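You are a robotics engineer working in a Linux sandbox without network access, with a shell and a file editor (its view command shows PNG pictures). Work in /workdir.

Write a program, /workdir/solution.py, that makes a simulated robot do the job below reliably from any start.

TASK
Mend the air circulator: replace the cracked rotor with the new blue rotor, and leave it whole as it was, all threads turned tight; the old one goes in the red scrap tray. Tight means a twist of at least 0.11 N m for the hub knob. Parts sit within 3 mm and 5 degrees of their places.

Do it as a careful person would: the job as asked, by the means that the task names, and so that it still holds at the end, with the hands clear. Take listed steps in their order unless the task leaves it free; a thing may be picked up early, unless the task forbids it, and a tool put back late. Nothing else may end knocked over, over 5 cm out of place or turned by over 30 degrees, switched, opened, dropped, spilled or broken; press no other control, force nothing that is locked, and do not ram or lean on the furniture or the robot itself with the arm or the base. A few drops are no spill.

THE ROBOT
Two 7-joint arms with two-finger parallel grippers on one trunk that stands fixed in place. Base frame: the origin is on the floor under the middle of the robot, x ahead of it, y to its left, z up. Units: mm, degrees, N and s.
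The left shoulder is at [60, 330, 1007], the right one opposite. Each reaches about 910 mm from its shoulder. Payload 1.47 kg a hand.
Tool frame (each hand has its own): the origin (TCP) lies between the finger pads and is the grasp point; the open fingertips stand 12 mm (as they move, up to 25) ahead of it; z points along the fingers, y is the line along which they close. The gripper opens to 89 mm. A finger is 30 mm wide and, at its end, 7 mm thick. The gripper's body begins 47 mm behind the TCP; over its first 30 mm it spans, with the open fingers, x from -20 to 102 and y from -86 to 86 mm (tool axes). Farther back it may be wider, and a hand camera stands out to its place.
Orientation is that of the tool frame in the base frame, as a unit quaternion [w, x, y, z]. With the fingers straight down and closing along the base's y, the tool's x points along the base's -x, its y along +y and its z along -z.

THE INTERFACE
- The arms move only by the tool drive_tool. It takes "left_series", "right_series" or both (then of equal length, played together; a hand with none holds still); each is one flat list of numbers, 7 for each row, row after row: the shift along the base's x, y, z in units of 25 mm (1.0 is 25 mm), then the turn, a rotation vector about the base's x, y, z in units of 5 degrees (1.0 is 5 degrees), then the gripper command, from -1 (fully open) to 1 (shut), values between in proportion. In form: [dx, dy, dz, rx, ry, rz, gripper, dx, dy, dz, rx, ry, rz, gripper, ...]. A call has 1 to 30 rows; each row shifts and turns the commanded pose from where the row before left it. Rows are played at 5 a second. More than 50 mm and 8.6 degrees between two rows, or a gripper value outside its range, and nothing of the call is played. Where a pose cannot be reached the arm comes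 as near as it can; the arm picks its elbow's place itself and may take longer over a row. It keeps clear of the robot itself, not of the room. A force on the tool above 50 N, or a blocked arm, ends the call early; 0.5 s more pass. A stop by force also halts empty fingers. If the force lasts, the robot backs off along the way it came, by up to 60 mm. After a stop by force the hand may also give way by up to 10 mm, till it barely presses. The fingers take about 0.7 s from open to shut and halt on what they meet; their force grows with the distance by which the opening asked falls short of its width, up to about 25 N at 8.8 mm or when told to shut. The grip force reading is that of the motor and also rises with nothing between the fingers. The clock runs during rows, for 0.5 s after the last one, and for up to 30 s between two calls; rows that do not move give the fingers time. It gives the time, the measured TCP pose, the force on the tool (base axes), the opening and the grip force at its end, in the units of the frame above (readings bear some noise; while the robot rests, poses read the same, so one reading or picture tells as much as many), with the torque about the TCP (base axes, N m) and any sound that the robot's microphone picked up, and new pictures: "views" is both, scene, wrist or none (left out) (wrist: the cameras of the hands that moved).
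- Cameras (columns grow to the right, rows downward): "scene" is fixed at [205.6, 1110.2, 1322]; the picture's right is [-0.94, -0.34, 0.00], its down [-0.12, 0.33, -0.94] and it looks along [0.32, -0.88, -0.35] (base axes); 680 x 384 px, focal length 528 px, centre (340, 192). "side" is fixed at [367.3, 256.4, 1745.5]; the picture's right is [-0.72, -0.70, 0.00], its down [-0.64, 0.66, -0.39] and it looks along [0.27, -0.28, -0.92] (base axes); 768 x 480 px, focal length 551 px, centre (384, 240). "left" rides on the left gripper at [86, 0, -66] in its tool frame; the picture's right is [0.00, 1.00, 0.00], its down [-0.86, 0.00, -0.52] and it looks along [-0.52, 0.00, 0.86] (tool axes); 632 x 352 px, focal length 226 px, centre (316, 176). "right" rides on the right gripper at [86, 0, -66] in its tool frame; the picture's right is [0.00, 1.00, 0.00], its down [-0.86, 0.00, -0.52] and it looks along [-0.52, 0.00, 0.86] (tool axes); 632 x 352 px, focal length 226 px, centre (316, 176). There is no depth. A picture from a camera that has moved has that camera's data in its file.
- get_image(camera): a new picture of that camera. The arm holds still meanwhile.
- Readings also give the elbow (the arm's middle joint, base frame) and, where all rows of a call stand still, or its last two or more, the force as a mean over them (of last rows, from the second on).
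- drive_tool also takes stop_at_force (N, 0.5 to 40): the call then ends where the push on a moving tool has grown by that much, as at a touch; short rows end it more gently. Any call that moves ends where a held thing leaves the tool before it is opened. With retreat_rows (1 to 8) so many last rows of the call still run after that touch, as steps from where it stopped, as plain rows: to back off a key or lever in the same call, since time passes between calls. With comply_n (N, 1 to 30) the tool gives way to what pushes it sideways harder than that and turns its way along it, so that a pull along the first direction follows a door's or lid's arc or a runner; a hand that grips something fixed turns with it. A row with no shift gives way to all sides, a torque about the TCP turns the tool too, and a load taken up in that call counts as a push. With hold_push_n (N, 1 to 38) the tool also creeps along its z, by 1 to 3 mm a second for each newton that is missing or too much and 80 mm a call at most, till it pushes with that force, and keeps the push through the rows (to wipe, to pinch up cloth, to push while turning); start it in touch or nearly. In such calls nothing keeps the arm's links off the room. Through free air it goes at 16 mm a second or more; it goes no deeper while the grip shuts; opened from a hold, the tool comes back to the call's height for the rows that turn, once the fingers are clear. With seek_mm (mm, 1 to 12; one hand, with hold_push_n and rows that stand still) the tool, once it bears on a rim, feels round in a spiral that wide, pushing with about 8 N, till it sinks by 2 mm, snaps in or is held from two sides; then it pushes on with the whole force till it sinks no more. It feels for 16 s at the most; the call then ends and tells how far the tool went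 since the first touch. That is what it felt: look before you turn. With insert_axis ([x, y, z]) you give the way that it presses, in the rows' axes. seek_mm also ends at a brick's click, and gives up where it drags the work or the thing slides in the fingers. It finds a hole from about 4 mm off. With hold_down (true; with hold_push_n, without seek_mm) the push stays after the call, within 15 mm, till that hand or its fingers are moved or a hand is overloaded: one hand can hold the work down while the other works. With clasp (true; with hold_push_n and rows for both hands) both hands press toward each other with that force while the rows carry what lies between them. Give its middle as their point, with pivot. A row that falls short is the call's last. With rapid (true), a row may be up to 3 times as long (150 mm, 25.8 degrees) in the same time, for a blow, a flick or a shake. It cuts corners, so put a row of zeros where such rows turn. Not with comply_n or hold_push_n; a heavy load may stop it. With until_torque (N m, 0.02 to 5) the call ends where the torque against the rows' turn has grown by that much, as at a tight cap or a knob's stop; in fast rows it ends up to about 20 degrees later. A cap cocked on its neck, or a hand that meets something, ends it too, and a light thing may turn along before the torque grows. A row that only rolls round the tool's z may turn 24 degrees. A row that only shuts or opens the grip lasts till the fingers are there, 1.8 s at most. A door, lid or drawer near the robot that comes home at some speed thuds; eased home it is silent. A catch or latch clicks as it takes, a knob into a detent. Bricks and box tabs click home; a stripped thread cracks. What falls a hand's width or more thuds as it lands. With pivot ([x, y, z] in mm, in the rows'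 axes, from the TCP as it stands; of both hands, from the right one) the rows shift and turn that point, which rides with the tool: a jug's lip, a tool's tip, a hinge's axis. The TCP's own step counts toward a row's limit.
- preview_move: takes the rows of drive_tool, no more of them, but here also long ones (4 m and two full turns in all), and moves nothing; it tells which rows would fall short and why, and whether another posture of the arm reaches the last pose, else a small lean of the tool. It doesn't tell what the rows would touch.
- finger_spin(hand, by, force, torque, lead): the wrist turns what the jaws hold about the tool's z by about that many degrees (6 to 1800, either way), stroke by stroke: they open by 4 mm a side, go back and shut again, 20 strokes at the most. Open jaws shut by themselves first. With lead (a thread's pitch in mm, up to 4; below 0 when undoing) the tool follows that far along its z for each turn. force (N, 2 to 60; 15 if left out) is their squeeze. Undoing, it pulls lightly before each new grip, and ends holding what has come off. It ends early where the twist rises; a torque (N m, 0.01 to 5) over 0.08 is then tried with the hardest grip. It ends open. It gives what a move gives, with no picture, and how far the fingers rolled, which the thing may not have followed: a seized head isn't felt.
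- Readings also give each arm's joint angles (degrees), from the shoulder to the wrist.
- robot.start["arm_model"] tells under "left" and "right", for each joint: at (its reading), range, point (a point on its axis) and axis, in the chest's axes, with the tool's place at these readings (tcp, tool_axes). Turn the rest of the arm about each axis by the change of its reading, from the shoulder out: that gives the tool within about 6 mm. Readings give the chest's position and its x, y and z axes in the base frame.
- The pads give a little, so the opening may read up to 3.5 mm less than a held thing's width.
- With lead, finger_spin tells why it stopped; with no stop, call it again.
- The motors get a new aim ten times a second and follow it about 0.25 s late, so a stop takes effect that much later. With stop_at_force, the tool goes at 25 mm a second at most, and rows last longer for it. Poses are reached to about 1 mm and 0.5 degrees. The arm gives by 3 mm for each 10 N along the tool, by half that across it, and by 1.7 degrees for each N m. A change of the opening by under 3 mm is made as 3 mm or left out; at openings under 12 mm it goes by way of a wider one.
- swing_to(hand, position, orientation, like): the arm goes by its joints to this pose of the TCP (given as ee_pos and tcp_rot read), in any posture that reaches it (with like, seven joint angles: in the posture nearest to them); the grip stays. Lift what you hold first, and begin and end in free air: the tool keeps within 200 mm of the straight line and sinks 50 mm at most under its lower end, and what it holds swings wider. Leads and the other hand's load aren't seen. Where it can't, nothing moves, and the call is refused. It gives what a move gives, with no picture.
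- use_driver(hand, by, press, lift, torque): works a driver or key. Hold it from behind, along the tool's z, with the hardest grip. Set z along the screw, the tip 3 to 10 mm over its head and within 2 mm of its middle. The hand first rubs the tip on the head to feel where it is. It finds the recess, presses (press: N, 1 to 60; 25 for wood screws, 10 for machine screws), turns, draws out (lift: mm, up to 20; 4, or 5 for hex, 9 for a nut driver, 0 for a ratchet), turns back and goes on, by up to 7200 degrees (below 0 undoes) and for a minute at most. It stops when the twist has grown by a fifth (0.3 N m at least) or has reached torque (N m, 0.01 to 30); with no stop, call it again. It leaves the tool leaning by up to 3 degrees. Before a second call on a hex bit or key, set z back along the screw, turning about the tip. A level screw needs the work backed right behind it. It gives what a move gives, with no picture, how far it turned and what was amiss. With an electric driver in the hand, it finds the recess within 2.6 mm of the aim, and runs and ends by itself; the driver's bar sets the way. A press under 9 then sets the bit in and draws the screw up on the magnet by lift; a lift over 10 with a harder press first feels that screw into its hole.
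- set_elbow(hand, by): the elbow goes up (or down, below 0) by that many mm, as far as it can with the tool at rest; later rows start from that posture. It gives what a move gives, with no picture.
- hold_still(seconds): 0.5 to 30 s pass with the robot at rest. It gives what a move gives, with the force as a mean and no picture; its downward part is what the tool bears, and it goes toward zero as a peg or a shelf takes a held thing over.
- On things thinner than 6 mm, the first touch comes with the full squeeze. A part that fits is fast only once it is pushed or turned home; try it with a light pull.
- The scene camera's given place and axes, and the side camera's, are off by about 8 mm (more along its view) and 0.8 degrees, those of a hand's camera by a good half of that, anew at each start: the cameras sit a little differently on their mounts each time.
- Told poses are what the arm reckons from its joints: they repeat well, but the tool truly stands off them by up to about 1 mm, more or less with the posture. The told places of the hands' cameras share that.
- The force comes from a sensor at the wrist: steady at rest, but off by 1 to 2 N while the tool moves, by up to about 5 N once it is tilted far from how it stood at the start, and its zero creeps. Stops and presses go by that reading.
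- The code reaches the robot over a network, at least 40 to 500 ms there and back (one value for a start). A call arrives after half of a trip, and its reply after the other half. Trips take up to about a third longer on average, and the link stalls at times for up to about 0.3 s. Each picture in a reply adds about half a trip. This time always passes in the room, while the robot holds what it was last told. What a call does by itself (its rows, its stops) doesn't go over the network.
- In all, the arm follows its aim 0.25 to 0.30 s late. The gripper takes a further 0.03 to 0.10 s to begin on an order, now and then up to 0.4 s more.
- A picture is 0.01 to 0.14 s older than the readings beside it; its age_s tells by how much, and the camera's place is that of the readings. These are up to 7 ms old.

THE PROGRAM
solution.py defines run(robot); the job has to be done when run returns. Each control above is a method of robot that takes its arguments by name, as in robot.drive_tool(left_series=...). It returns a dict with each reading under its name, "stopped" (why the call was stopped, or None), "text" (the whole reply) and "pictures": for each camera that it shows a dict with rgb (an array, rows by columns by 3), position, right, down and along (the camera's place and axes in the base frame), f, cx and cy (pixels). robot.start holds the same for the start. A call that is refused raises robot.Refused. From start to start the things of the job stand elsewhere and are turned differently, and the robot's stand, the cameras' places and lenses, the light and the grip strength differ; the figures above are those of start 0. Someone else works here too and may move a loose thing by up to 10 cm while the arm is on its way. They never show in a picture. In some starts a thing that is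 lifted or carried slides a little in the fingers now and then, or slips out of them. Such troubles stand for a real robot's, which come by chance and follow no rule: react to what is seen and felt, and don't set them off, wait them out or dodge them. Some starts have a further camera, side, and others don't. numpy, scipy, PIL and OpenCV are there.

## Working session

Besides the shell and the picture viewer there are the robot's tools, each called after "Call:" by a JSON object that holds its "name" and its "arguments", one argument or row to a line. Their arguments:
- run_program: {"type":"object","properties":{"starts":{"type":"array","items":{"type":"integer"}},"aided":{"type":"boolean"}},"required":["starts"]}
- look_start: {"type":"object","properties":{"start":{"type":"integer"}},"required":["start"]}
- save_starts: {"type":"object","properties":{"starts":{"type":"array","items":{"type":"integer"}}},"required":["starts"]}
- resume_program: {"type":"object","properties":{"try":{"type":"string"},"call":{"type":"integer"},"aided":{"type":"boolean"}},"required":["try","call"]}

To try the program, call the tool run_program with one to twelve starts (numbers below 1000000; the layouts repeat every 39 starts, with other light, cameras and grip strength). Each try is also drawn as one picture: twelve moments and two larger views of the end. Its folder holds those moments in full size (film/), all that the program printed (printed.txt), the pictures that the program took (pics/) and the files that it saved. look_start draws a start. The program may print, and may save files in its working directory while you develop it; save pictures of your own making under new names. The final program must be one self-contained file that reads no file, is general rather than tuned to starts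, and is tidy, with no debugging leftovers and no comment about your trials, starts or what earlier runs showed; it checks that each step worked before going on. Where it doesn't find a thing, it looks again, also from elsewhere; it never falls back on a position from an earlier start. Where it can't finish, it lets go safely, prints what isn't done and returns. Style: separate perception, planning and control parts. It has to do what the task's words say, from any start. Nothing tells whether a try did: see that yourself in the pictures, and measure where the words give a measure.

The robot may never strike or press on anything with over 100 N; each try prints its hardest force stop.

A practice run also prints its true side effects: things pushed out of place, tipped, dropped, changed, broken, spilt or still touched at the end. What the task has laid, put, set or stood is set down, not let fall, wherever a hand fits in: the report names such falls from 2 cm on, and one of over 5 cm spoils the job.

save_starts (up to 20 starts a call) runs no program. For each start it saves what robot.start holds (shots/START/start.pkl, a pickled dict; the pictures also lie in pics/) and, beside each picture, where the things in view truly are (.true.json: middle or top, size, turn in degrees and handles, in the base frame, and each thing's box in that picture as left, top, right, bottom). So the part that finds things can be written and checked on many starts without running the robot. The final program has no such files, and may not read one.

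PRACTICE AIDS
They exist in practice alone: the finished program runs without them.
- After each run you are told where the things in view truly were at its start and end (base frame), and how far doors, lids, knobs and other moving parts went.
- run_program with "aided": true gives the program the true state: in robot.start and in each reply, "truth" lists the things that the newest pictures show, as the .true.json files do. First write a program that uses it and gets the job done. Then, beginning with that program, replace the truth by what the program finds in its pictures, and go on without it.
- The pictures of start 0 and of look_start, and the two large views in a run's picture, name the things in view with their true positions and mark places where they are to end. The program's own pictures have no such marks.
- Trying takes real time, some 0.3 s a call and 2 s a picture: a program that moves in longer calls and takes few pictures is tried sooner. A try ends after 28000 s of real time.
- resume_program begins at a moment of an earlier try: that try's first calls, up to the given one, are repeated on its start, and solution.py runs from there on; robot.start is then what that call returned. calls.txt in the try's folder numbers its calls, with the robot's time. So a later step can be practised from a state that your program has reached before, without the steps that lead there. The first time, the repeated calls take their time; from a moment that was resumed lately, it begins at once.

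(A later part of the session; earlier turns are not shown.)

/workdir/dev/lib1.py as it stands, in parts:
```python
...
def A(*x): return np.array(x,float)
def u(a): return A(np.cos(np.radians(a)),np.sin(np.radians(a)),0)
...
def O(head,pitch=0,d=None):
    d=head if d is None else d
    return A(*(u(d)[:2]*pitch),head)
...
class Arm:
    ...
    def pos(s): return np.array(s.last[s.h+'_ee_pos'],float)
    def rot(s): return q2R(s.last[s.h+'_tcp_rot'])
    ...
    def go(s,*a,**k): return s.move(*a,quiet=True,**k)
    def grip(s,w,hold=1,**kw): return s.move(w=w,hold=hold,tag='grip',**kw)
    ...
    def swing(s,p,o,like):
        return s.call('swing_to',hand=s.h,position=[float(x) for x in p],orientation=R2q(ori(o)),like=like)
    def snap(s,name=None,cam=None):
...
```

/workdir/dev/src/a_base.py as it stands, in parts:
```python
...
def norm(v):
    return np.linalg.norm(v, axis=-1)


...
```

```bash
cd /workdir; cat > dev/exp1.py <<'E'
def run(robot):
    L=Arm(robot,'left');R=Arm(robot,'right')
    L.go(d=[0,0,1]); say=Arm.say; Arm.say=lambda s,t: print('   ',t,s.last['time'],s.last['stopped'],[x for x in s.last['text'].split('\n') if 'heard' in x]) if s.last['stopped'] or 'heard' in s.last['text'] else None
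    L.swing(A(380,380,1130),O(0,35),[-10,0,0,100,0,80,0])
    R.swing(A(430,-250,1130),O(0,35),[10,0,0,100,0,80,0])
    def tr(a,name):
        a.snap(); return [t for t in a.tr if t['name']==name]
    def inh(a,name,tag):
        t=min(tr(a,name),key=lambda t:np.linalg.norm(t['centre']-a.pos())); print(' ',tag,a.last['time'],np.round((t['centre']-a.pos())@a.rot()),t['tilt'],t['yaw'],a.last[a.h+'_width']); return t
    t=tr(L,'new blue rotor')[0]; c=A(*t['centre']); print('new',c,t['yaw'])
    for k in range(2):
        L.go(A(c[0],c[1],860),O(-20),w=58); t=tr(L,'new blue rotor')[0]; c=A(*t['centre']); print('new',c,t['yaw'],t['tilt'])
        if t['tilt']>5: break
        L.go(A(c[0],c[1],860)); L.go(A(c[0],c[1],785)); L.grip(0); inh(L,'new blue rotor','grip')
        for i,d in enumerate(([0,0,30],[0,0,120],[0,100,0],[0,-100,0],[0,0,-130])):
            L.go(d=d); inh(L,'new blue rotor',str(d))
            if L.last['left_width']<10: break
        else: L.go(d=[0,0,-30],stop_at_force=4)
        L.grip(58); L.go(d=[0,0,150]); t=tr(L,'new blue rotor')[0]; c=A(*t['centre']); print('new',c,t['yaw'],t['tilt'])
    L.go(A(380,380,1130),O(0,35))
    t=tr(R,'cracked rotor') or tr(R,'hub knob'); c=A(*t[0]['centre']); a=t[0]['yaw']+90-120; print('fan',c,a)
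    p=c+103.7*u(a); R.go(A(p[0],p[1],980),O(a+180),w=31)
    t=tr(R,'cracked rotor') or tr(R,'hub knob'); c=A(*t[0]['centre']); a=t[0]['yaw']+90-120; print('fan',c,a)
    p=c+103.7*u(a); R.go(A(p[0],p[1],980),O(a+180)); R.go(A(p[0],p[1],885.5)); R.grip(0); inh(R,'guard peg','grip')
    for d in ([0,0,30],[0,0,70],[0,-100,0],[0,0,-100],[0,0,100],[0,100,0]):
        R.go(d=d); inh(R,'guard peg',str(d))
        if R.last['right_width']<10: break
E
cat dev/lib1.py dev/exp1.py > solution.py
```

```text
(no output)
```

Call:
{"name": "run_program", "arguments": {
  "starts": [101,102,103,104,105,106,107,108,109,110,111,112],
  "aided": true
}}

```text
start 101: the program ran to its end; ended at 68 s after 64 calls; force stops 0; side effects: wf peg is still touched; picture: runs/021_start101/film.png
truly, at the start (base frame, mm): circulator motor middle [477.0, -162.0, 807.0], turned -131.0 degrees; new blue rotor middle [418.0, 112.0, 757.0], turned -90.0 degrees; wire guard middle [477.0, -162.0, 878.0], turned -131.0 degrees; hub knob middle [467.0, -153.0, 873.0], turned -131.0 degrees; guard peg middle [545.0, -222.0, 858.0], turned -131.0 degrees; guard peg middle [487.0, -51.0, 858.0], turned -131.0 degrees; guard peg middle [368.0, -186.0, 858.0], turned -131.0 degrees; cracked rotor middle [467.0, -153.0, 847.0], turned -131.0 degrees; scrap top [570.0, 275.0, 746.0], turned -90.0 degrees; blue job board middle [500.0, -60.0, 743.0], turned -90.0 degrees; red scrap tray middle [570.0, 275.0, 758.0], turned -90.0 degrees
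truly, at the end (base frame, mm): circulator motor middle [477.0, -163.0, 807.0], turned -131.0 degrees; new blue rotor middle [419.0, 113.0, 757.0], turned -91.0 degrees; wire guard middle [477.0, -163.0, 878.0], turned -131.0 degrees; hub knob middle [467.0, -153.0, 873.0], turned -131.0 degrees; guard peg middle [545.0, -222.0, 858.0], turned -131.0 degrees; guard peg middle [487.0, -51.0, 858.0], turned -131.0 degrees; guard peg middle [369.0, -186.0, 957.0], turned -131.0 degrees; cracked rotor middle [467.0, -153.0, 847.0], turned -131.0 degrees; scrap top [570.0, 275.0, 746.0], turned -90.0 degrees; blue job board middle [500.0, -60.0, 743.0], turned -90.0 degrees; red scrap tray middle [570.0, 275.0, 758.0], turned -90.0 degrees
new [418. 112. 757.] -90.0
new [418. 112. 757.] -90.0 0
  grip 15.3 [ 1. -1. 27.] 0 -90.0 41.2
  [0, 0, 30] 16.5 [ 1. -0. 27.] 0 -90.0 41.2
  [0, 0, 120] 18.2 [ 1. -0. 27.] 0 -90.0 41.2
  [0, 100, 0] 20.0 [ 1. -0. 27.] 0 -90.0 41.2
  [0, -100, 0] 21.7 [ 1. -1. 27.] 0 -90.0 41.2
  [0, 0, -130] 23.7 [ 0. -0. 28.] 0 -90.0 41.2
    move 25.8 stopped in row 1 (left hand): the force on the tool changed by as much as was asked; the commanded pose now lies on the row's line, as far along as the tool got []
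new [419. 112. 757.] -90.0 0
new [419. 112. 757.] -90.0 0
  grip 34.4 [ 0. -0. 28.] 0 -91.0 41.2
  [0, 0, 30] 35.6 [ 1.  0. 28.] 0 -91.0 41.2
  [0, 0, 120] 37.3 [ 1. -0. 27.] 0 -91.0 41.2
  [0, 100, 0] 39.1 [ 0. -1. 28.] 0 -91.0 41.2
  [0, -100, 0] 40.8 [ 0. -0. 27.] 0 -91.0 41.2
  [0, 0, -130] 42.9 [ 0. -1. 28.] 0 -91.0 41.2
    move 45.0 stopped in row 1 (left hand): the force on the tool changed by as much as was asked; the commanded pose now lies on the row's line, as far along as the tool got []
new [419. 113. 757.] -91.0 0
fan [ 467. -153.  847.] -161.0
fan [ 467. -153.  847.] -161.0
  grip 57.4 [-0. -1. 28.] 1 -132.0 18.8
    move 58.5 None ['heard: pop']
  [0, 0, 30] 58.5 [ 1. -0. 27.] 2 -131.0 18.8
  [0, 0, 70] 60.1 [ 1. -0. 28.] 2 -131.0 18.8
  [0, -100, 0] 62.0 [ 0. -1. 28.] 2 -131.0 18.8
  [0, 0, -100] 63.8 [-0. -0. 28.] 2 -131.0 18.8
  [0, 0, 100] 65.5 [ 1.  0. 29.] 2 -131.0 18.8
  [0, 100, 0] 67.3 [ 1. -0. 28.] 2 -131.0 18.8

start 102: the program ran to its end; ended at 61 s after 64 calls; force stops 0; side effects: wf peg is still touched; picture: runs/021_start102/film.png
truly, at the start (base frame, mm): circulator motor middle [598.0, -121.0, 807.0], turned -128.0 degrees; new blue rotor middle [504.0, 247.0, 757.0], turned -103.0 degrees; wire guard middle [598.0, -121.0, 878.0], turned -128.0 degrees; hub knob middle [587.0, -112.0, 873.0], turned -128.0 degrees; guard peg middle [669.0, -176.0, 858.0], turned -128.0 degrees; guard peg middle [601.0, -9.0, 858.0], turned -128.0 degrees; guard peg middle [490.0, -151.0, 858.0], turned -128.0 degrees; cracked rotor middle [587.0, -112.0, 847.0], turned -128.0 degrees; scrap top [704.0, 327.0, 746.0], turned -90.0 degrees
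truly, at the end (base frame, mm): circulator motor middle [597.0, -121.0, 807.0], turned -128.0 degrees; new blue rotor middle [504.0, 248.0, 757.0], turned -103.0 degrees; wire guard middle [597.0, -121.0, 878.0], turned -128.0 degrees; hub knob middle [587.0, -112.0, 873.0], turned -128.0 degrees; guard peg middle [668.0, -176.0, 858.0], turned -128.0 degrees; guard peg middle [601.0, -9.0, 858.0], turned -128.0 degrees; guard peg middle [490.0, -150.0, 958.0], turned -128.0 degrees; cracked rotor middle [586.0, -112.0, 847.0], turned -128.0 degrees; scrap top [704.0, 327.0, 746.0], turned -90.0 degrees; blue job board middle [631.0, -8.0, 743.0], turned -90.0 degrees
new [504. 247. 757.] -103.0
new [504. 247. 757.] -103.0 0
  grip 14.9 [-0. -0. 28.] 0 -103.0 41.6
  [0, 0, 30] 15.8 [ 0.  0. 27.] 0 -103.0 41.6
  [0, 0, 120] 17.3 [ 0. -0. 27.] 0 -103.0 41.6
  [0, 100, 0] 18.9 [-1. -0. 28.] 0 -103.0 41.6
  [0, -100, 0] 20.4 [-0.  0. 28.] 0 -103.0 41.6
  [0, 0, -130] 22.1 [-0. -0. 28.] 0 -103.0 41.6
    move 24.1 stopped in row 1 (left hand): the force on the tool changed by as much as was asked; the commanded pose now lies on the row's line, as far along as the tool got []
new [504. 247. 757.] -103.0 0
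new [504. 247. 757.] -103.0 0
  grip 31.9 [ 1. -0. 28.] 0 -103.0 41.6
  [0, 0, 30] 32.8 [ 2. -0. 28.] 0 -103.0 41.6
  [0, 0, 120] 34.4 [ 1. -0. 28.] 0 -103.0 41.6
  [0, 100, 0] 35.9 [ 0. -0. 28.] 0 -103.0 41.6
  [0, -100, 0] 37.5 [ 1. -0. 28.] 0 -103.0 41.6
  [0, 0, -130] 39.2 [ 0. -0. 28.] 0 -103.0 41.6
    move 41.1 stopped in row 1 (left hand): the force on the tool changed by as much as was asked; the commanded pose now lies on the row's line, as far along as the tool got []
new [504. 248. 757.] -103.0 0
fan [ 587. -112.  847.] -158.0
fan [ 587. -112.  847.] -158.0
  grip 52.3 [-0. -0. 28.] 0 -128.0 18.8
    move 53.2 None ['heard: pop']
  [0, 0, 30] 53.2 [ 0. -0. 26.] 1 -128.0 18.8
  [0, 0, 70] 54.6 [-1. -0. 27.] 1 -128.0 18.8
  [0, -100, 0] 56.1 [-0. -0. 27.] 1 -128.0 18.8
  [0, 0, -100] 57.7 [-0. -0. 28.] 1 -128.0 18.8
  [0, 0, 100] 59.2 [-0. -0. 28.] 1 -128.0 18.8
  [0, 100, 0] 60.8 [-1. -1. 28.] 1 -128.0 18.8

start 103: the program ran to its end; ended at 52 s after 55 calls; force stops 0; side effects: wf peg is still touched; picture: runs/021_start103/film.png
truly, at the start (base frame, mm): circulator motor middle [568.0, -135.0, 807.0], turned -97.0 degrees; new blue rotor middle [451.0, 118.0, 757.0], turned 32.0 degrees; wire guard middle [568.0, -135.0, 878.0], turned -97.0 degrees; hub knob middle [554.0, -133.0, 873.0], turned -97.0 degrees; guard peg middle [658.0, -145.0, 858.0], turned -97.0 degrees; guard peg middle [514.0, -37.0, 858.0], turned -97.0 degrees; guard peg middle [492.0, -216.0, 858.0], turned -97.0 degrees; cracked rotor middle [554.0, -133.0, 847.0], turned -97.0 degrees; scrap top [657.0, 285.0, 746.0], turned -89.0 degrees; blue job board middle [591.0, -51.0, 743.0], turned -89.0 degrees
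truly, at the end (base frame, mm): circulator motor middle [567.0, -135.0, 807.0], turned -97.0 degrees; new blue rotor middle [530.0, 64.0, 757.0], turned 31.0 degrees; wire guard middle [567.0, -135.0, 878.0], turned -97.0 degrees; hub knob middle [553.0, -133.0, 873.0], turned -97.0 degrees; guard peg middle [657.0, -147.0, 858.0], turned -97.0 degrees; guard peg middle [514.0, -37.0, 858.0], turned -97.0 degrees; guard peg middle [492.0, -215.0, 958.0], turned -97.0 degrees; cracked rotor middle [553.0, -133.0, 847.0], turned -97.0 degrees; scrap top [657.0, 285.0, 746.0], turned -89.0 degrees; blue job board middle [591.0, -51.0, 743.0], turned -89.0 degrees
new [451. 118. 757.] 32.0
new [451. 118. 757.] 32.0 0
  grip 14.8 [ 1. -0. 28.] 0 32.0 41.8
  [0, 0, 30] 15.9 [ 1. -0. 29.] 0 32.0 41.8
  [0, 0, 120] 17.5 [ 1. -0. 29.] 0 32.0 41.8
  [0, 100, 0] 18.9 [ 1.  0. 29.] 0 32.0 41.8
  [0, -100, 0] 20.4 [ 1. -0. 28.] 0 32.0 41.8
  [0, 0, -130] 22.1 [ 1. -0. 29.] 0 32.0 41.8
    move 23.9 stopped in row 1 (left hand): the force on the tool changed by as much as was asked; the commanded pose now lies on the row's line, as far along as the tool got []
new [451. 117. 757.] 31.0 0
new [451. 117. 757.] 31.0 0
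  grip 31.4 [93. 23. 28.] 0 31.0 0.0
  [0, 0, 30] 32.3 [93. 24. 58.] 0 31.0 0.0
new [530.  64. 757.] 31.0 0
fan [ 554. -133.  847.] -127.0
fan [ 554. -133.  847.] -127.0
  grip 44.0 [-0. -0. 27.] 0 -97.0 18.7
    move 44.8 None ['heard: pop']
  [0, 0, 30] 44.8 [ 0.  0. 26.] 0 -97.0 18.7
  [0, 0, 70] 46.1 [ 0. -0. 27.] 0 -97.0 18.7
  [0, -100, 0] 47.6 [-1.  1. 27.] 0 -97.0 18.7
  [0, 0, -100] 49.1 [ 0.  0. 27.] 0 -97.0 18.7
  [0, 0, 100] 50.6 [-1.  0. 27.] 0 -97.0 18.7
  [0, 100, 0] 52.1 [ 1. -0. 27.] 0 -97.0 18.7

start 104: the program ran to its end; ended at 89 s after 64 calls; force stops 0; side effects: wf peg is still touched; picture: runs/021_start104/film.png
truly, at the start (base frame, mm): circulator motor middle [600.0, -201.0, 807.0], turned -120.0 degrees; new blue rotor middle [554.0, 79.0, 757.0], turned -90.0 degrees; wire guard middle [600.0, -201.0, 878.0], turned -120.0 degrees; hub knob middle [588.0, -194.0, 873.0], turned -120.0 degrees; guard peg middle [678.0, -246.0, 858.0], turned -120.0 degrees; guard peg middle [587.0, -90.0, 858.0], turned -120.0 degrees; guard peg middle [498.0, -247.0, 858.0], turned -120.0 degrees; cracked rotor middle [588.0, -194.0, 847.0], turned -120.0 degrees; scrap top [705.0, 243.0, 746.0], turned -90.0 degrees; blue job board middle [637.0, -93.0, 743.0], turned -90.0 degrees
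truly, at the end (base frame, mm): circulator motor middle [598.0, -201.0, 807.0], turned -121.0 degrees; new blue rotor middle [554.0, 79.0, 757.0], turned -90.0 degrees; wire guard middle [598.0, -201.0, 878.0], turned -121.0 degrees; hub knob middle [586.0, -194.0, 873.0], turned -121.0 degrees; guard peg middle [676.0, -247.0, 858.0], turned -121.0 degrees; guard peg middle [587.0, -90.0, 858.0], turned -121.0 degrees; guard peg middle [497.0, -245.0, 958.0], turned -119.0 degrees; cracked rotor middle [586.0, -194.0, 847.0], turned -120.0 degrees; scrap top [705.0, 243.0, 746.0], turned -90.0 degrees; blue job board middle [637.0, -93.0, 743.0], turned -90.0 degrees
new [554.  79. 757.] -90.0
new [554.  79. 757.] -90.0 0
  grip 18.4 [ 0. -0. 28.] 0 -90.0 41.2
  [0, 0, 30] 20.3 [ 1.  1. 28.] 0 -90.0 41.2
  [0, 0, 120] 22.7 [ 1.  1. 28.] 0 -90.0 41.2
  [0, 100, 0] 25.1 [ 0.  0. 28.] 0 -90.0 41.2
  [0, -100, 0] 27.5 [-0.  0. 28.] 0 -90.0 41.2
  [0, 0, -130] 30.1 [ 0. -1. 28.] 0 -90.0 41.2
    move 32.8 stopped in row 1 (left hand): the force on the tool changed by as much as was asked; the commanded pose now lies on the row's line, as far along as the tool got []
new [555.  80. 757.] -90.0 0
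new [555.  80. 757.] -90.0 0
  grip 43.8 [ 0. -0. 28.] 0 -90.0 41.2
  [0, 0, 30] 45.7 [ 1. -0. 28.] 0 -90.0 41.2
  [0, 0, 120] 48.3 [ 1.  0. 28.] 0 -90.0 41.2
  [0, 100, 0] 50.7 [-0.  0. 29.] 0 -90.0 41.2
  [0, -100, 0] 53.0 [-0.  1. 28.] 0 -90.0 41.2
  [0, 0, -130] 55.8 [ 0. -1. 28.] 0 -90.0 41.2
    move 58.6 stopped in row 1 (left hand): the force on the tool changed by as much as was asked; the commanded pose now lies on the row's line, as far along as the tool got []
new [554.  79. 757.] -90.0 0
fan [ 588. -194.  847.] -150.0
fan [ 588. -194.  847.] -150.0
  grip 74.6 [-1. -0. 28.] 2 -119.0 18.8
    move 76.3 None ['heard: pop']
  [0, 0, 30] 76.3 [-0. -0. 27.] 2 -119.0 18.8
  [0, 0, 70] 78.5 [-0. -1. 28.] 2 -119.0 18.8
  [0, -100, 0] 81.0 [-0. -0. 28.] 2 -119.0 18.8
  [0, 0, -100] 83.4 [-1. -1. 28.] 2 -119.0 18.8
  [0, 0, 100] 85.7 [ 0. -1. 28.] 2 -119.0 18.8
  [0, 100, 0] 88.1 [-1. -1. 29.] 2 -119.0 18.8

start 105: the program ran to its end; ended at 72 s after 64 calls; force stops 0; side effects: wf peg is still touched; picture: runs/021_start105/film.png
truly, at the start (base frame, mm): circulator motor middle [586.0, -187.0, 807.0], turned -99.0 degrees; new blue rotor middle [568.0, 62.0, 757.0], turned -90.0 degrees; wire guard middle [586.0, -187.0, 878.0], turned -99.0 degrees; hub knob middle [573.0, -184.0, 873.0], turned -99.0 degrees; guard peg middle [675.0, -201.0, 858.0], turned -99.0 degrees; guard peg middle [536.0, -87.0, 858.0], turned -99.0 degrees; guard peg middle [507.0, -265.0, 858.0], turned -99.0 degrees; cracked rotor middle [573.0, -184.0, 847.0], turned -99.0 degrees; scrap top [720.0, 225.0, 746.0], turned -90.0 degrees; blue job board middle [650.0, -110.0, 743.0], turned -90.0 degrees
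truly, at the end (base frame, mm): circulator motor middle [586.0, -187.0, 807.0], turned -100.0 degrees; new blue rotor middle [568.0, 61.0, 757.0], turned -91.0 degrees; wire guard middle [586.0, -187.0, 878.0], turned -100.0 degrees; hub knob middle [572.0, -185.0, 873.0], turned -100.0 degrees; guard peg middle [674.0, -202.0, 858.0], turned -100.0 degrees; guard peg middle [536.0, -87.0, 858.0], turned -100.0 degrees; guard peg middle [507.0, -265.0, 958.0], turned -99.0 degrees; cracked rotor middle [572.0, -185.0, 847.0], turned -100.0 degrees; scrap top [720.0, 225.0, 746.0], turned -90.0 degrees; blue job board middle [650.0, -110.0, 743.0], turned -90.0 degrees
new [568.  62. 757.] -90.0
new [568.  62. 757.] -90.0 0
  grip 16.7 [-1.  0. 28.] 0 -90.0 41.2
  [0, 0, 30] 18.0 [-1.  0. 28.] 0 -90.0 41.2
  [0, 0, 120] 19.8 [-1.  0. 28.] 0 -90.0 41.2
  [0, 100, 0] 21.6 [-1.  0. 28.] 0 -90.0 41.2
  [0, -100, 0] 23.4 [-2.  1. 28.] 0 -90.0 41.2
  [0, 0, -130] 25.3 [-2. -0. 28.] 0 -90.0 41.2
    move 27.6 stopped in row 1 (left hand): the force on the tool changed by as much as was asked; the commanded pose now lies on the row's line, as far along as the tool got []
new [568.  61. 757.] -91.0 0
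new [568.  61. 757.] -91.0 0
  grip 36.1 [-1.  0. 28.] 0 -91.0 41.2
  [0, 0, 30] 37.5 [-0.  1. 29.] 0 -91.0 41.2
  [0, 0, 120] 39.2 [-0.  0. 28.] 0 -91.0 41.2
  [0, 100, 0] 41.0 [ 0.  0. 29.] 0 -91.0 41.2
  [0, -100, 0] 42.7 [-0.  2. 28.] 0 -91.0 41.2
  [0, 0, -130] 44.7 [-0.  0. 28.] 0 -91.0 41.2
    move 46.8 stopped in row 1 (left hand): the force on the tool changed by as much as was asked; the commanded pose now lies on the row's line, as far along as the tool got []
new [568.  61. 757.] -91.0 0
fan [ 573. -184.  847.] -129.0
fan [ 573. -184.  847.] -129.0
  grip 61.8 [-1.  0. 28.] 0 -99.0 18.9
    move 63.2 None ['heard: pop']
  [0, 0, 30] 63.2 [-1.  1. 27.] 1 -99.0 18.9
  [0, 0, 70] 64.8 [-1.  0. 27.] 1 -99.0 18.9
  [0, -100, 0] 66.6 [-1.  0. 28.] 1 -99.0 18.9
  [0, 0, -100] 68.3 [-0. -0. 28.] 1 -99.0 18.9
  [0, 0, 100] 70.3 [-1.  0. 28.] 1 -99.0 18.9
  [0, 100, 0] 72.1 [-1.  0. 28.] 1 -99.0 18.9

start 106: the program ran to its end; ended at 70 s after 64 calls; force stops 0; side effects: wf peg is still touched; picture: runs/021_start106/film.png
truly, at the start (base frame, mm): circulator motor middle [600.0, -179.0, 807.0], turned -122.0 degrees; new blue rotor middle [557.0, 100.0, 757.0], turned -91.0 degrees; wire guard middle [600.0, -179.0, 878.0], turned -122.0 degrees; hub knob middle [588.0, -172.0, 873.0], turned -122.0 degrees; guard peg middle [677.0, -227.0, 858.0], turned -122.0 degrees; guard peg middle [591.0, -68.0, 858.0], turned -122.0 degrees; guard peg middle [496.0, -221.0, 858.0], turned -122.0 degrees; cracked rotor middle [588.0, -172.0, 847.0], turned -122.0 degrees; scrap top [711.0, 261.0, 746.0], turned -91.0 degrees
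truly, at the end (base frame, mm): circulator motor middle [600.0, -179.0, 807.0], turned -122.0 degrees; new blue rotor middle [558.0, 100.0, 757.0], turned -91.0 degrees; wire guard middle [600.0, -179.0, 878.0], turned -122.0 degrees; hub knob middle [588.0, -172.0, 873.0], turned -122.0 degrees; guard peg middle [677.0, -227.0, 858.0], turned -122.0 degrees; guard peg middle [591.0, -68.0, 858.0], turned -122.0 degrees; guard peg middle [497.0, -221.0, 957.0], turned -121.0 degrees; cracked rotor middle [588.0, -172.0, 847.0], turned -122.0 degrees; scrap top [711.0, 261.0, 746.0], turned -91.0 degrees; blue job board middle [637.0, -73.0, 743.0], turned -91.0 degrees
new [557. 100. 757.] -91.0
new [557. 100. 757.] -91.0 0
  grip 16.0 [-0. -1. 28.] 0 -91.0 41.0
  [0, 0, 30] 17.3 [-0. -0. 28.] 0 -91.0 41.0
  [0, 0, 120] 19.2 [ 1. -1. 28.] 0 -91.0 41.0
  [0, 100, 0] 21.0 [ 0. -1. 28.] 0 -91.0 41.0
  [0, -100, 0] 22.7 [ 0. -1. 28.] 0 -91.0 41.0
  [0, 0, -130] 24.6 [ 0. -1. 27.] 0 -91.0 41.0
    move 26.8 stopped in row 1 (left hand): the force on the tool changed by as much as was asked; the commanded pose now lies on the row's line, as far along as the tool got []
new [557. 100. 757.] -91.0 0
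new [557. 100. 757.] -91.0 0
  grip 36.0 [ 2. -0. 28.] 0 -91.0 41.0
  [0, 0, 30] 37.2 [ 2. -0. 28.] 0 -91.0 41.0
  [0, 0, 120] 39.0 [ 1. -0. 28.] 0 -91.0 41.0
  [0, 100, 0] 40.7 [ 1. -1. 28.] 0 -91.0 41.0
  [0, -100, 0] 42.5 [ 1. -0. 29.] 0 -91.0 41.0
  [0, 0, -130] 44.4 [ 1. -1. 29.] 0 -91.0 41.0
    move 46.5 stopped in row 1 (left hand): the force on the tool changed by as much as was asked; the commanded pose now lies on the row's line, as far along as the tool got []
new [558. 100. 757.] -91.0 0
fan [ 588. -172.  847.] -152.0
fan [ 588. -172.  847.] -152.0
  grip 59.9 [ 1. -0. 28.] 1 -122.0 18.6
    move 61.1 None ['heard: pop']
  [0, 0, 30] 61.1 [ 1. -0. 27.] 2 -121.0 18.6
  [0, 0, 70] 62.6 [ 1.  0. 27.] 2 -121.0 18.6
  [0, -100, 0] 64.4 [-0. -0. 29.] 2 -121.0 18.6
  [0, 0, -100] 66.1 [ 1. -0. 28.] 2 -121.0 18.6
  [0, 0, 100] 67.9 [ 1.  0. 27.] 2 -121.0 18.6
  [0, 100, 0] 69.7 [ 0. -0. 29.] 2 -121.0 18.6

start 107: the program ran to its end; ended at 68 s after 64 calls; force stops 0; side effects: wf peg is still touched; picture: runs/021_start107/film.png
truly, at the start (base frame, mm): circulator motor middle [678.0, -213.0, 807.0], turned -115.0 degrees; new blue rotor middle [608.0, 72.0, 757.0], turned -91.0 degrees; wire guard middle [678.0, -213.0, 878.0], turned -115.0 degrees; hub knob middle [666.0, -207.0, 873.0], turned -115.0 degrees; guard peg middle [760.0, -251.0, 858.0], turned -115.0 degrees; guard peg middle [657.0, -103.0, 858.0], turned -115.0 degrees; guard peg middle [580.0, -266.0, 858.0], turned -115.0 degrees; cracked rotor middle [666.0, -207.0, 847.0], turned -115.0 degrees; scrap top [761.0, 234.0, 746.0], turned -91.0 degrees
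truly, at the end (base frame, mm): circulator motor middle [678.0, -213.0, 807.0], turned -115.0 degrees; new blue rotor middle [608.0, 71.0, 757.0], turned -94.0 degrees; wire guard middle [678.0, -213.0, 878.0], turned -115.0 degrees; hub knob middle [666.0, -207.0, 873.0], turned -115.0 degrees; guard peg middle [760.0, -251.0, 858.0], turned -115.0 degrees; guard peg middle [657.0, -103.0, 858.0], turned -115.0 degrees; guard peg middle [581.0, -267.0, 958.0], turned -115.0 degrees; cracked rotor middle [666.0, -207.0, 847.0], turned -115.0 degrees; scrap top [761.0, 234.0, 746.0], turned -91.0 degrees; blue job board middle [688.0, -100.0, 743.0], turned -91.0 degrees; circulator leaflet middle [968.0, -104.0, 863.0], turned -91.0 degrees
new [608.  72. 757.] -91.0
new [608.  72. 757.] -91.0 0
  grip 15.3 [-2.  1. 28.] 0 -91.0 41.2
  [0, 0, 30] 16.6 [-2.  0. 27.] 0 -91.0 41.2
  [0, 0, 120] 18.2 [-2.  0. 26.] 0 -91.0 41.2
  [0, 100, 0] 20.1 [-1. -0. 28.] 0 -93.0 40.7
  [0, -100, 0] 22.0 [-2. -0. 27.] 0 -93.0 40.7
  [0, 0, -130] 24.1 [-2.  0. 27.] 0 -93.0 40.7
    move 26.1 stopped in row 1 (left hand): the force on the tool changed by as much as was asked; the commanded pose now lies on the row's line, as far along as the tool got []
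new [607.  71. 757.] -93.0 0
new [607.  71. 757.] -93.0 0
  grip 34.5 [ 0.  0. 28.] 0 -94.0 40.7
  [0, 0, 30] 35.8 [ 1.  1. 28.] 0 -94.0 40.7
  [0, 0, 120] 37.6 [-0. -0. 29.] 0 -94.0 40.7
  [0, 100, 0] 39.3 [ 1. -0. 29.] 0 -94.0 40.7
  [0, -100, 0] 41.2 [ 0.  1. 28.] 0 -94.0 40.7
  [0, 0, -130] 43.1 [-0.  0. 29.] 0 -94.0 40.7
    move 45.1 stopped in row 1 (left hand): the force on the tool changed by as much as was asked; the commanded pose now lies on the row's line, as far along as the tool got []
new [608.  71. 757.] -94.0 0
fan [ 666. -207.  847.] -145.0
fan [ 666. -207.  847.] -145.0
  grip 58.4 [ 1.  1. 28.] 1 -115.0 18.9
    move 59.5 None ['heard: pop']
  [0, 0, 30] 59.5 [ 2.  1. 25.] 3 -115.0 18.9
  [0, 0, 70] 61.0 [ 1.  1. 27.] 3 -115.0 18.9
  [0, -100, 0] 62.7 [ 0.  1. 28.] 3 -115.0 18.9
  [0, 0, -100] 64.4 [ 1.  1. 28.] 3 -115.0 18.9
  [0, 0, 100] 66.1 [ 1.  1. 27.] 3 -115.0 18.9
  [0, 100, 0] 67.9 [ 1.  0. 28.] 3 -114.0 18.9

start 108: the program ran to its end; ended at 68 s after 64 calls; force stops 0; side effects: wf peg is still touched; picture: runs/021_start108/film.png
truly, at the start (base frame, mm): circulator motor middle [667.0, -223.0, 807.0], turned -116.0 degrees; new blue rotor middle [529.0, 128.0, 757.0], turned -104.0 degrees; wire guard middle [667.0, -223.0, 878.0], turned -116.0 degrees; hub knob middle [655.0, -217.0, 873.0], turned -116.0 degrees; guard peg middle [749.0, -262.0, 858.0], turned -116.0 degrees; guard peg middle [647.0, -114.0, 858.0], turned -116.0 degrees; guard peg middle [569.0, -276.0, 858.0], turned -116.0 degrees; cracked rotor middle [655.0, -217.0, 847.0], turned -116.0 degrees; scrap top [720.0, 225.0, 746.0], turned -90.0 degrees
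truly, at the end (base frame, mm): circulator motor middle [666.0, -224.0, 807.0], turned -116.0 degrees; new blue rotor middle [528.0, 126.0, 757.0], turned -104.0 degrees; wire guard middle [666.0, -224.0, 878.0], turned -116.0 degrees; hub knob middle [653.0, -217.0, 873.0], turned -116.0 degrees; guard peg middle [747.0, -264.0, 858.0], turned -116.0 degrees; guard peg middle [647.0, -114.0, 858.0], turned -116.0 degrees; guard peg middle [569.0, -276.0, 958.0], turned -116.0 degrees; cracked rotor middle [653.0, -217.0, 847.0], turned -116.0 degrees; scrap top [720.0, 225.0, 746.0], turned -90.0 degrees; blue job board middle [650.0, -110.0, 743.0], turned -90.0 degrees; circulator leaflet middle [939.0, -160.0, 863.0], turned -92.0 degrees
new [529. 128. 757.] -104.0
new [529. 128. 757.] -104.0 0
  grip 15.7 [ 1.  1. 28.] 0 -104.0 41.7
  [0, 0, 30] 16.8 [-0.  1. 28.] 0 -104.0 41.7
  [0, 0, 120] 18.7 [-0.  1. 28.] 0 -104.0 41.7
  [0, 100, 0] 20.5 [ 0.  0. 29.] 0 -104.0 41.7
  [0, -100, 0] 22.2 [ 0.  1. 29.] 0 -104.0 41.7
  [0, 0, -130] 24.1 [-0.  1. 28.] 0 -104.0 41.7
    move 26.2 stopped in row 1 (left hand): the force on the tool changed by as much as was asked; the commanded pose now lies on the row's line, as far along as the tool got []
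new [528. 127. 757.] -104.0 0
new [528. 127. 757.] -104.0 0
  grip 34.6 [ 0.  1. 28.] 0 -104.0 41.7
  [0, 0, 30] 35.7 [ 1.  2. 28.] 0 -104.0 41.7
  [0, 0, 120] 37.4 [ 1.  1. 28.] 0 -104.0 41.7
  [0, 100, 0] 39.1 [ 1.  1. 28.] 0 -104.0 41.7
  [0, -100, 0] 40.9 [ 1.  1. 28.] 0 -104.0 41.7
  [0, 0, -130] 42.8 [ 0.  0. 29.] 0 -104.0 41.7
    move 44.9 stopped in row 1 (left hand): the force on the tool changed by as much as was asked; the commanded pose now lies on the row's line, as far along as the tool got []
new [528. 126. 757.] -104.0 0
fan [ 655. -217.  847.] -146.0
fan [ 655. -217.  847.] -146.0
  grip 57.6 [-0. -0. 27.] 0 -116.0 18.7
    move 58.9 None ['heard: pop']
  [0, 0, 30] 58.9 [-1.  0. 27.] 1 -115.0 18.7
  [0, 0, 70] 60.5 [-0. -0. 26.] 1 -115.0 18.7
  [0, -100, 0] 62.2 [-1.  1. 27.] 1 -116.0 18.7
  [0, 0, -100] 63.9 [-1. -0. 27.] 1 -116.0 18.7
  [0, 0, 100] 65.7 [-0.  1. 27.] 1 -116.0 18.7
  [0, 100, 0] 67.4 [-0. -1. 27.] 1 -116.0 18.7

start 109: the program ran to its end; ended at 67 s after 64 calls; force stops 0; side effects: wf peg is still touched; picture: runs/021_start109/film.png
truly, at the start (base frame, mm): circulator motor middle [696.0, -140.0, 807.0], turned -66.0 degrees; new blue rotor middle [618.0, 112.0, 757.0], turned -90.0 degrees; wire guard middle [696.0, -140.0, 878.0], turned -66.0 degrees; hub knob middle [683.0, -146.0, 873.0], turned -66.0 degrees; guard peg middle [778.0, -104.0, 858.0], turned -66.0 degrees; guard peg middle [599.0, -84.0, 858.0], turned -66.0 degrees; guard peg middle [671.0, -249.0, 858.0], turned -66.0 degrees; cracked rotor middle [683.0, -146.0, 847.0], turned -66.0 degrees; scrap top [770.0, 275.0, 746.0], turned -90.0 degrees
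truly, at the end (base frame, mm): circulator motor middle [695.0, -140.0, 807.0], turned -67.0 degrees; new blue rotor middle [617.0, 111.0, 757.0], turned -91.0 degrees; wire guard middle [695.0, -140.0, 878.0], turned -67.0 degrees; hub knob middle [683.0, -146.0, 873.0], turned -67.0 degrees; guard peg middle [778.0, -105.0, 858.0], turned -67.0 degrees; guard peg middle [599.0, -84.0, 858.0], turned -67.0 degrees; guard peg middle [672.0, -249.0, 958.0], turned -66.0 degrees; cracked rotor middle [683.0, -146.0, 847.0], turned -67.0 degrees; scrap top [770.0, 275.0, 746.0], turned -90.0 degrees; blue job board middle [700.0, -60.0, 743.0], turned -90.0 degrees; circulator leaflet middle [1005.0, -15.0, 863.0], turned -92.0 degrees
new [618. 112. 757.] -90.0
new [618. 112. 757.] -90.0 0
  grip 15.7 [-2. -0. 28.] 0 -90.0 41.2
  [0, 0, 30] 16.7 [-0.  0. 25.] 0 -90.0 41.2
  [0, 0, 120] 18.4 [-1.  0. 28.] 0 -90.0 41.2
  [0, 100, 0] 20.1 [-1. -0. 28.] 0 -90.0 41.2
  [0, -100, 0] 21.9 [-1.  0. 28.] 0 -90.0 41.2
  [0, 0, -130] 23.7 [-2. -1. 28.] 0 -90.0 41.2
    move 25.7 stopped in row 1 (left hand): the force on the tool changed by as much as was asked; the commanded pose now lies on the row's line, as far along as the tool got []
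new [618. 112. 757.] -90.0 0
new [618. 112. 757.] -90.0 0
  grip 33.8 [ 1. -1. 28.] 0 -91.0 41.2
  [0, 0, 30] 34.9 [-0. -0. 28.] 0 -91.0 41.2
  [0, 0, 120] 36.6 [ 1. -0. 27.] 0 -91.0 41.2
  [0, 100, 0] 38.3 [ 1. -0. 28.] 0 -91.0 41.2
  [0, -100, 0] 40.0 [ 1.  0. 28.] 0 -91.0 41.2
  [0, 0, -130] 41.8 [ 0. -0. 28.] 0 -91.0 41.2
    move 43.8 stopped in row 1 (left hand): the force on the tool changed by as much as was asked; the commanded pose now lies on the row's line, as far along as the tool got []
new [617. 111. 757.] -91.0 0
fan [ 683. -146.  847.] -96.0
fan [ 683. -146.  847.] -96.0
  grip 57.2 [-0. -1. 27.] 0 -67.0 18.8
    move 58.2 None ['heard: pop']
  [0, 0, 30] 58.2 [-0. -0. 27.] 0 -67.0 18.8
  [0, 0, 70] 59.7 [-0.  0. 27.] 0 -67.0 18.8
  [0, -100, 0] 61.3 [-1. -0. 27.] 0 -67.0 18.8
  [0, 0, -100] 63.1 [-0.  0. 27.] 0 -67.0 18.8
  [0, 0, 100] 64.9 [-0. -0. 27.] 0 -67.0 18.8
  [0, 100, 0] 66.5 [-0.  0. 27.] 0 -66.0 18.8

start 110: the program ran to its end; ended at 88 s after 64 calls; force stops 0; side effects: wf peg is still touched; picture: runs/021_start110/film.png
truly, at the start (base frame, mm): circulator motor middle [673.0, -145.0, 807.0], turned -95.0 degrees; new blue rotor middle [614.0, 71.0, 757.0], turned -90.0 degrees; wire guard middle [673.0, -145.0, 878.0], turned -95.0 degrees; hub knob middle [659.0, -143.0, 873.0], turned -95.0 degrees; guard peg middle [763.0, -153.0, 858.0], turned -95.0 degrees; guard peg middle [616.0, -49.0, 858.0], turned -95.0 degrees; guard peg middle [599.0, -228.0, 858.0], turned -95.0 degrees; cracked rotor middle [659.0, -143.0, 847.0], turned -95.0 degrees; scrap top [765.0, 235.0, 746.0], turned -90.0 degrees
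truly, at the end (base frame, mm): circulator motor middle [672.0, -145.0, 807.0], turned -96.0 degrees; new blue rotor middle [614.0, 70.0, 757.0], turned -90.0 degrees; wire guard middle [672.0, -145.0, 878.0], turned -96.0 degrees; guard peg middle [761.0, -155.0, 858.0], turned -96.0 degrees; guard peg middle [616.0, -49.0, 858.0], turned -96.0 degrees; guard peg middle [600.0, -228.0, 958.0], turned -95.0 degrees; cracked rotor middle [658.0, -144.0, 847.0], turned -96.0 degrees; scrap top [765.0, 235.0, 746.0], turned -90.0 degrees; blue job board middle [697.0, -101.0, 743.0], turned -90.0 degrees
new [614.  71. 757.] -90.0
new [614.  71. 757.] -90.0 0
  grip 18.3 [ 1.  0. 30.] 0 -90.0 41.2
  [0, 0, 30] 20.0 [ 1.  0. 29.] 0 -90.0 41.2
  [0, 0, 120] 22.2 [ 1. -0. 29.] 0 -90.0 41.2
  [0, 100, 0] 24.4 [ 1. -0. 29.] 0 -90.0 41.2
  [0, -100, 0] 27.5 [ 1.  0. 30.] 0 -90.0 41.2
  [0, 0, -130] 30.7 [ 1.  0. 29.] 0 -90.0 41.2
    move 33.2 stopped in row 1 (left hand): the force on the tool changed by as much as was asked; the commanded pose now lies on the row's line, as far along as the tool got []
new [614.  70. 757.] -90.0 0
new [614.  70. 757.] -90.0 0
  grip 43.4 [-0.  0. 28.] 0 -90.0 41.2
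  [0, 0, 30] 45.1 [-0.  0. 28.] 0 -90.0 41.2
  [0, 0, 120] 47.5 [ 0. -0. 28.] 0 -90.0 41.2
  [0, 100, 0] 49.7 [ 0. -1. 28.] 0 -90.0 41.2
  [0, -100, 0] 52.0 [-0.  0. 28.] 0 -90.0 41.2
  [0, 0, -130] 54.4 [-0.  0. 28.] 0 -90.0 41.2
    move 57.0 stopped in row 1 (left hand): the force on the tool changed by as much as was asked; the commanded pose now lies on the row's line, as far along as the tool got []
new [614.  70. 757.] -90.0 0
fan [ 659. -143.  847.] -125.0
fan [ 659. -143.  847.] -125.0
  grip 72.9 [-0. -1. 27.] 0 -96.0 18.8
    move 75.3 None ['heard: pop']
  [0, 0, 30] 75.3 [-1. -1. 27.] 0 -96.0 18.8
  [0, 0, 70] 77.4 [ 0. -1. 27.] 0 -96.0 18.8
  [0, -100, 0] 80.4 [ 0. -0. 28.] 0 -96.0 18.8
  [0, 0, -100] 82.6 [-1. -1. 29.] 0 -95.0 18.8
  [0, 0, 100] 84.8 [ 0. -1. 27.] 0 -95.0 18.8
  [0, 100, 0] 87.0 [ 0. -0. 27.] 0 -95.0 18.8

start 111: the program ran to its end; ended at 69 s after 62 calls; force stops 0; side effects: none; picture: runs/021_start111/film.png
truly, at the start (base frame, mm): circulator motor middle [719.0, -213.0, 807.0], turned -105.0 degrees; new blue rotor middle [564.0, 150.0, 757.0], turned 165.0 degrees; wire guard middle [719.0, -213.0, 878.0], turned -105.0 degrees; hub knob middle [706.0, -209.0, 873.0], turned -105.0 degrees; guard peg middle [806.0, -237.0, 858.0], turned -105.0 degrees; guard peg middle [680.0, -109.0, 858.0], turned -105.0 degrees; guard peg middle [632.0, -282.0, 858.0], turned -105.0 degrees; cracked rotor middle [706.0, -209.0, 847.0], turned -105.0 degrees; scrap top [765.0, 233.0, 746.0], turned -90.0 degrees; red scrap tray middle [765.0, 233.0, 758.0], turned -90.0 degrees
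truly, at the end (base frame, mm): circulator motor middle [718.0, -213.0, 807.0], turned -106.0 degrees; new blue rotor middle [564.0, 149.0, 757.0], turned 168.0 degrees; wire guard middle [718.0, -213.0, 878.0], turned -106.0 degrees; hub knob middle [705.0, -210.0, 873.0], turned -106.0 degrees; guard peg middle [804.0, -238.0, 858.0], turned -106.0 degrees; guard peg middle [680.0, -109.0, 858.0], turned -106.0 degrees; guard peg middle [613.0, -393.0, 752.0], turned -57.0 degrees; cracked rotor middle [704.0, -210.0, 847.0], turned -106.0 degrees; scrap top [765.0, 233.0, 746.0], turned -90.0 degrees; blue job board middle [693.0, -102.0, 743.0], turned -90.0 degrees
new [564. 150. 757.] 165.0
new [564. 150. 757.] 165.0 0
  grip 16.1 [ 1.  0. 28.] 0 165.0 41.7
  [0, 0, 30] 17.4 [ 1.  0. 28.] 0 165.0 41.7
  [0, 0, 120] 19.1 [ 1.  1. 26.] 0 165.0 41.7
  [0, 100, 0] 20.8 [ 1.  0. 27.] 0 165.0 41.7
  [0, -100, 0] 22.6 [ 0.  1. 28.] 0 168.0 41.7
  [0, 0, -130] 24.5 [ 1.  0. 29.] 0 168.0 41.7
    move 26.7 stopped in row 1 (left hand): the force on the tool changed by as much as was asked; the commanded pose now lies on the row's line, as far along as the tool got []
new [564. 150. 757.] 168.0 0
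new [564. 150. 757.] 168.0 0
  grip 35.6 [ 1.  1. 28.] 0 168.0 41.7
  [0, 0, 30] 36.9 [ 1.  1. 27.] 0 168.0 41.7
  [0, 0, 120] 38.6 [ 1.  1. 27.] 0 168.0 41.7
  [0, 100, 0] 40.4 [ 1. -0. 29.] 0 168.0 41.7
  [0, -100, 0] 42.2 [ 1.  1. 28.] 0 168.0 41.7
  [0, 0, -130] 44.1 [ 1.  0. 28.] 0 168.0 41.7
    move 46.3 stopped in row 1 (left hand): the force on the tool changed by as much as was asked; the commanded pose now lies on the row's line, as far along as the tool got []
new [564. 149. 757.] 168.0 0
fan [ 706. -209.  847.] -135.0
fan [ 706. -209.  847.] -135.0
  grip 61.0 [-0. -1. 28.] 0 -105.0 18.9
    move 62.3 None ['heard: pop']
  [0, 0, 30] 62.3 [-0. -0. 29.] 0 -105.0 18.9
  [0, 0, 70] 63.9 [ 0. -1. 28.] 0 -105.0 18.9
  [0, -100, 0] 65.6 [-0. -0. 28.] 0 -105.0 18.9
  [0, 0, -100] 67.4 [-0. -0. 28.] 0 -105.0 18.9
    move 69.1 stopped in row 4 (right hand): the held thing left the tool; the commanded pose is now the measured one ['heard: thud']
  [0, 0, 100] 69.1 [-21.  -6. 232.] 90 -57.0 0.0

start 112: the program ran to its end; ended at 64 s after 64 calls; force stops 0; side effects: wf peg is still touched; picture: runs/021_start112/film.png
truly, at the start (base frame, mm): circulator motor middle [567.0, -177.0, 807.0], turned -77.0 degrees; new blue rotor middle [518.0, 112.0, 757.0], turned -90.0 degrees; wire guard middle [567.0, -177.0, 878.0], turned -77.0 degrees; hub knob middle [553.0, -180.0, 873.0], turned -77.0 degrees; guard peg middle [655.0, -156.0, 858.0], turned -77.0 degrees; guard peg middle [482.0, -104.0, 858.0], turned -77.0 degrees; guard peg middle [524.0, -280.0, 858.0], turned -77.0 degrees; cracked rotor middle [553.0, -180.0, 847.0], turned -77.0 degrees; scrap top [670.0, 275.0, 746.0], turned -90.0 degrees; blue job board middle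 [600.0, -60.0, 743.0], turned -90.0 degrees
truly, at the end (base frame, mm): circulator motor middle [566.0, -178.0, 807.0], turned -78.0 degrees; new blue rotor middle [518.0, 111.0, 757.0], turned -91.0 degrees; wire guard middle [566.0, -178.0, 878.0], turned -78.0 degrees; hub knob middle [552.0, -181.0, 873.0], turned -78.0 degrees; guard peg middle [654.0, -159.0, 858.0], turned -78.0 degrees; guard peg middle [482.0, -104.0, 858.0], turned -78.0 degrees; guard peg middle [523.0, -279.0, 958.0], turned -76.0 degrees; cracked rotor middle [552.0, -181.0, 847.0], turned -78.0 degrees; scrap top [670.0, 275.0, 746.0], turned -90.0 degrees; blue job board middle [600.0, -60.0, 743.0], turned -90.0 degrees
new [518. 112. 757.] -90.0
new [518. 112. 757.] -90.0 0
  grip 15.2 [-1.  1. 29.] 0 -90.0 41.1
  [0, 0, 30] 16.2 [-0.  0. 29.] 0 -90.0 41.1
  [0, 0, 120] 17.8 [ 1.  1. 28.] 0 -90.0 41.1
  [0, 100, 0] 19.3 [-0.  1. 29.] 0 -90.0 41.1
  [0, -100, 0] 20.9 [-0. -0. 29.] 0 -90.0 41.1
  [0, 0, -130] 22.6 [-1. -0. 30.] 0 -90.0 41.1
    move 24.6 stopped in row 1 (left hand): the force on the tool changed by as much as was asked; the commanded pose now lies on the row's line, as far along as the tool got []
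new [518. 112. 757.] -90.0 0
new [518. 112. 757.] -90.0 0
  grip 32.8 [ 1.  1. 28.] 0 -91.0 41.1
  [0, 0, 30] 33.9 [ 1.  0. 29.] 0 -91.0 41.1
  [0, 0, 120] 35.5 [ 1. -0. 28.] 0 -91.0 41.1
  [0, 100, 0] 37.0 [ 0.  0. 29.] 0 -91.0 41.1
  [0, -100, 0] 38.6 [-0.  0. 28.] 0 -91.0 41.1
  [0, 0, -130] 40.3 [ 0.  1. 28.] 0 -91.0 41.1
    move 42.3 stopped in row 1 (left hand): the force on the tool changed by as much as was asked; the commanded pose now lies on the row's line, as far along as the tool got []
new [518. 111. 757.] -91.0 0
fan [ 553. -180.  847.] -107.0
fan [ 553. -180.  847.] -107.0
  grip 55.0 [ 0.  0. 28.] 1 -77.0 18.7
    move 56.1 None ['heard: pop']
  [0, 0, 30] 56.1 [ 0.  0. 28.] 1 -76.0 18.7
  [0, 0, 70] 57.4 [ 0.  0. 28.] 1 -76.0 18.7
  [0, -100, 0] 59.0 [ 1.  1. 28.] 1 -76.0 18.7
  [0, 0, -100] 60.5 [ 1.  0. 28.] 1 -76.0 18.7
  [0, 0, 100] 62.1 [ 1.  1. 28.] 1 -76.0 18.7
  [0, 100, 0] 63.7 [ 1.  0. 27.] 1 -76.0 18.7
```

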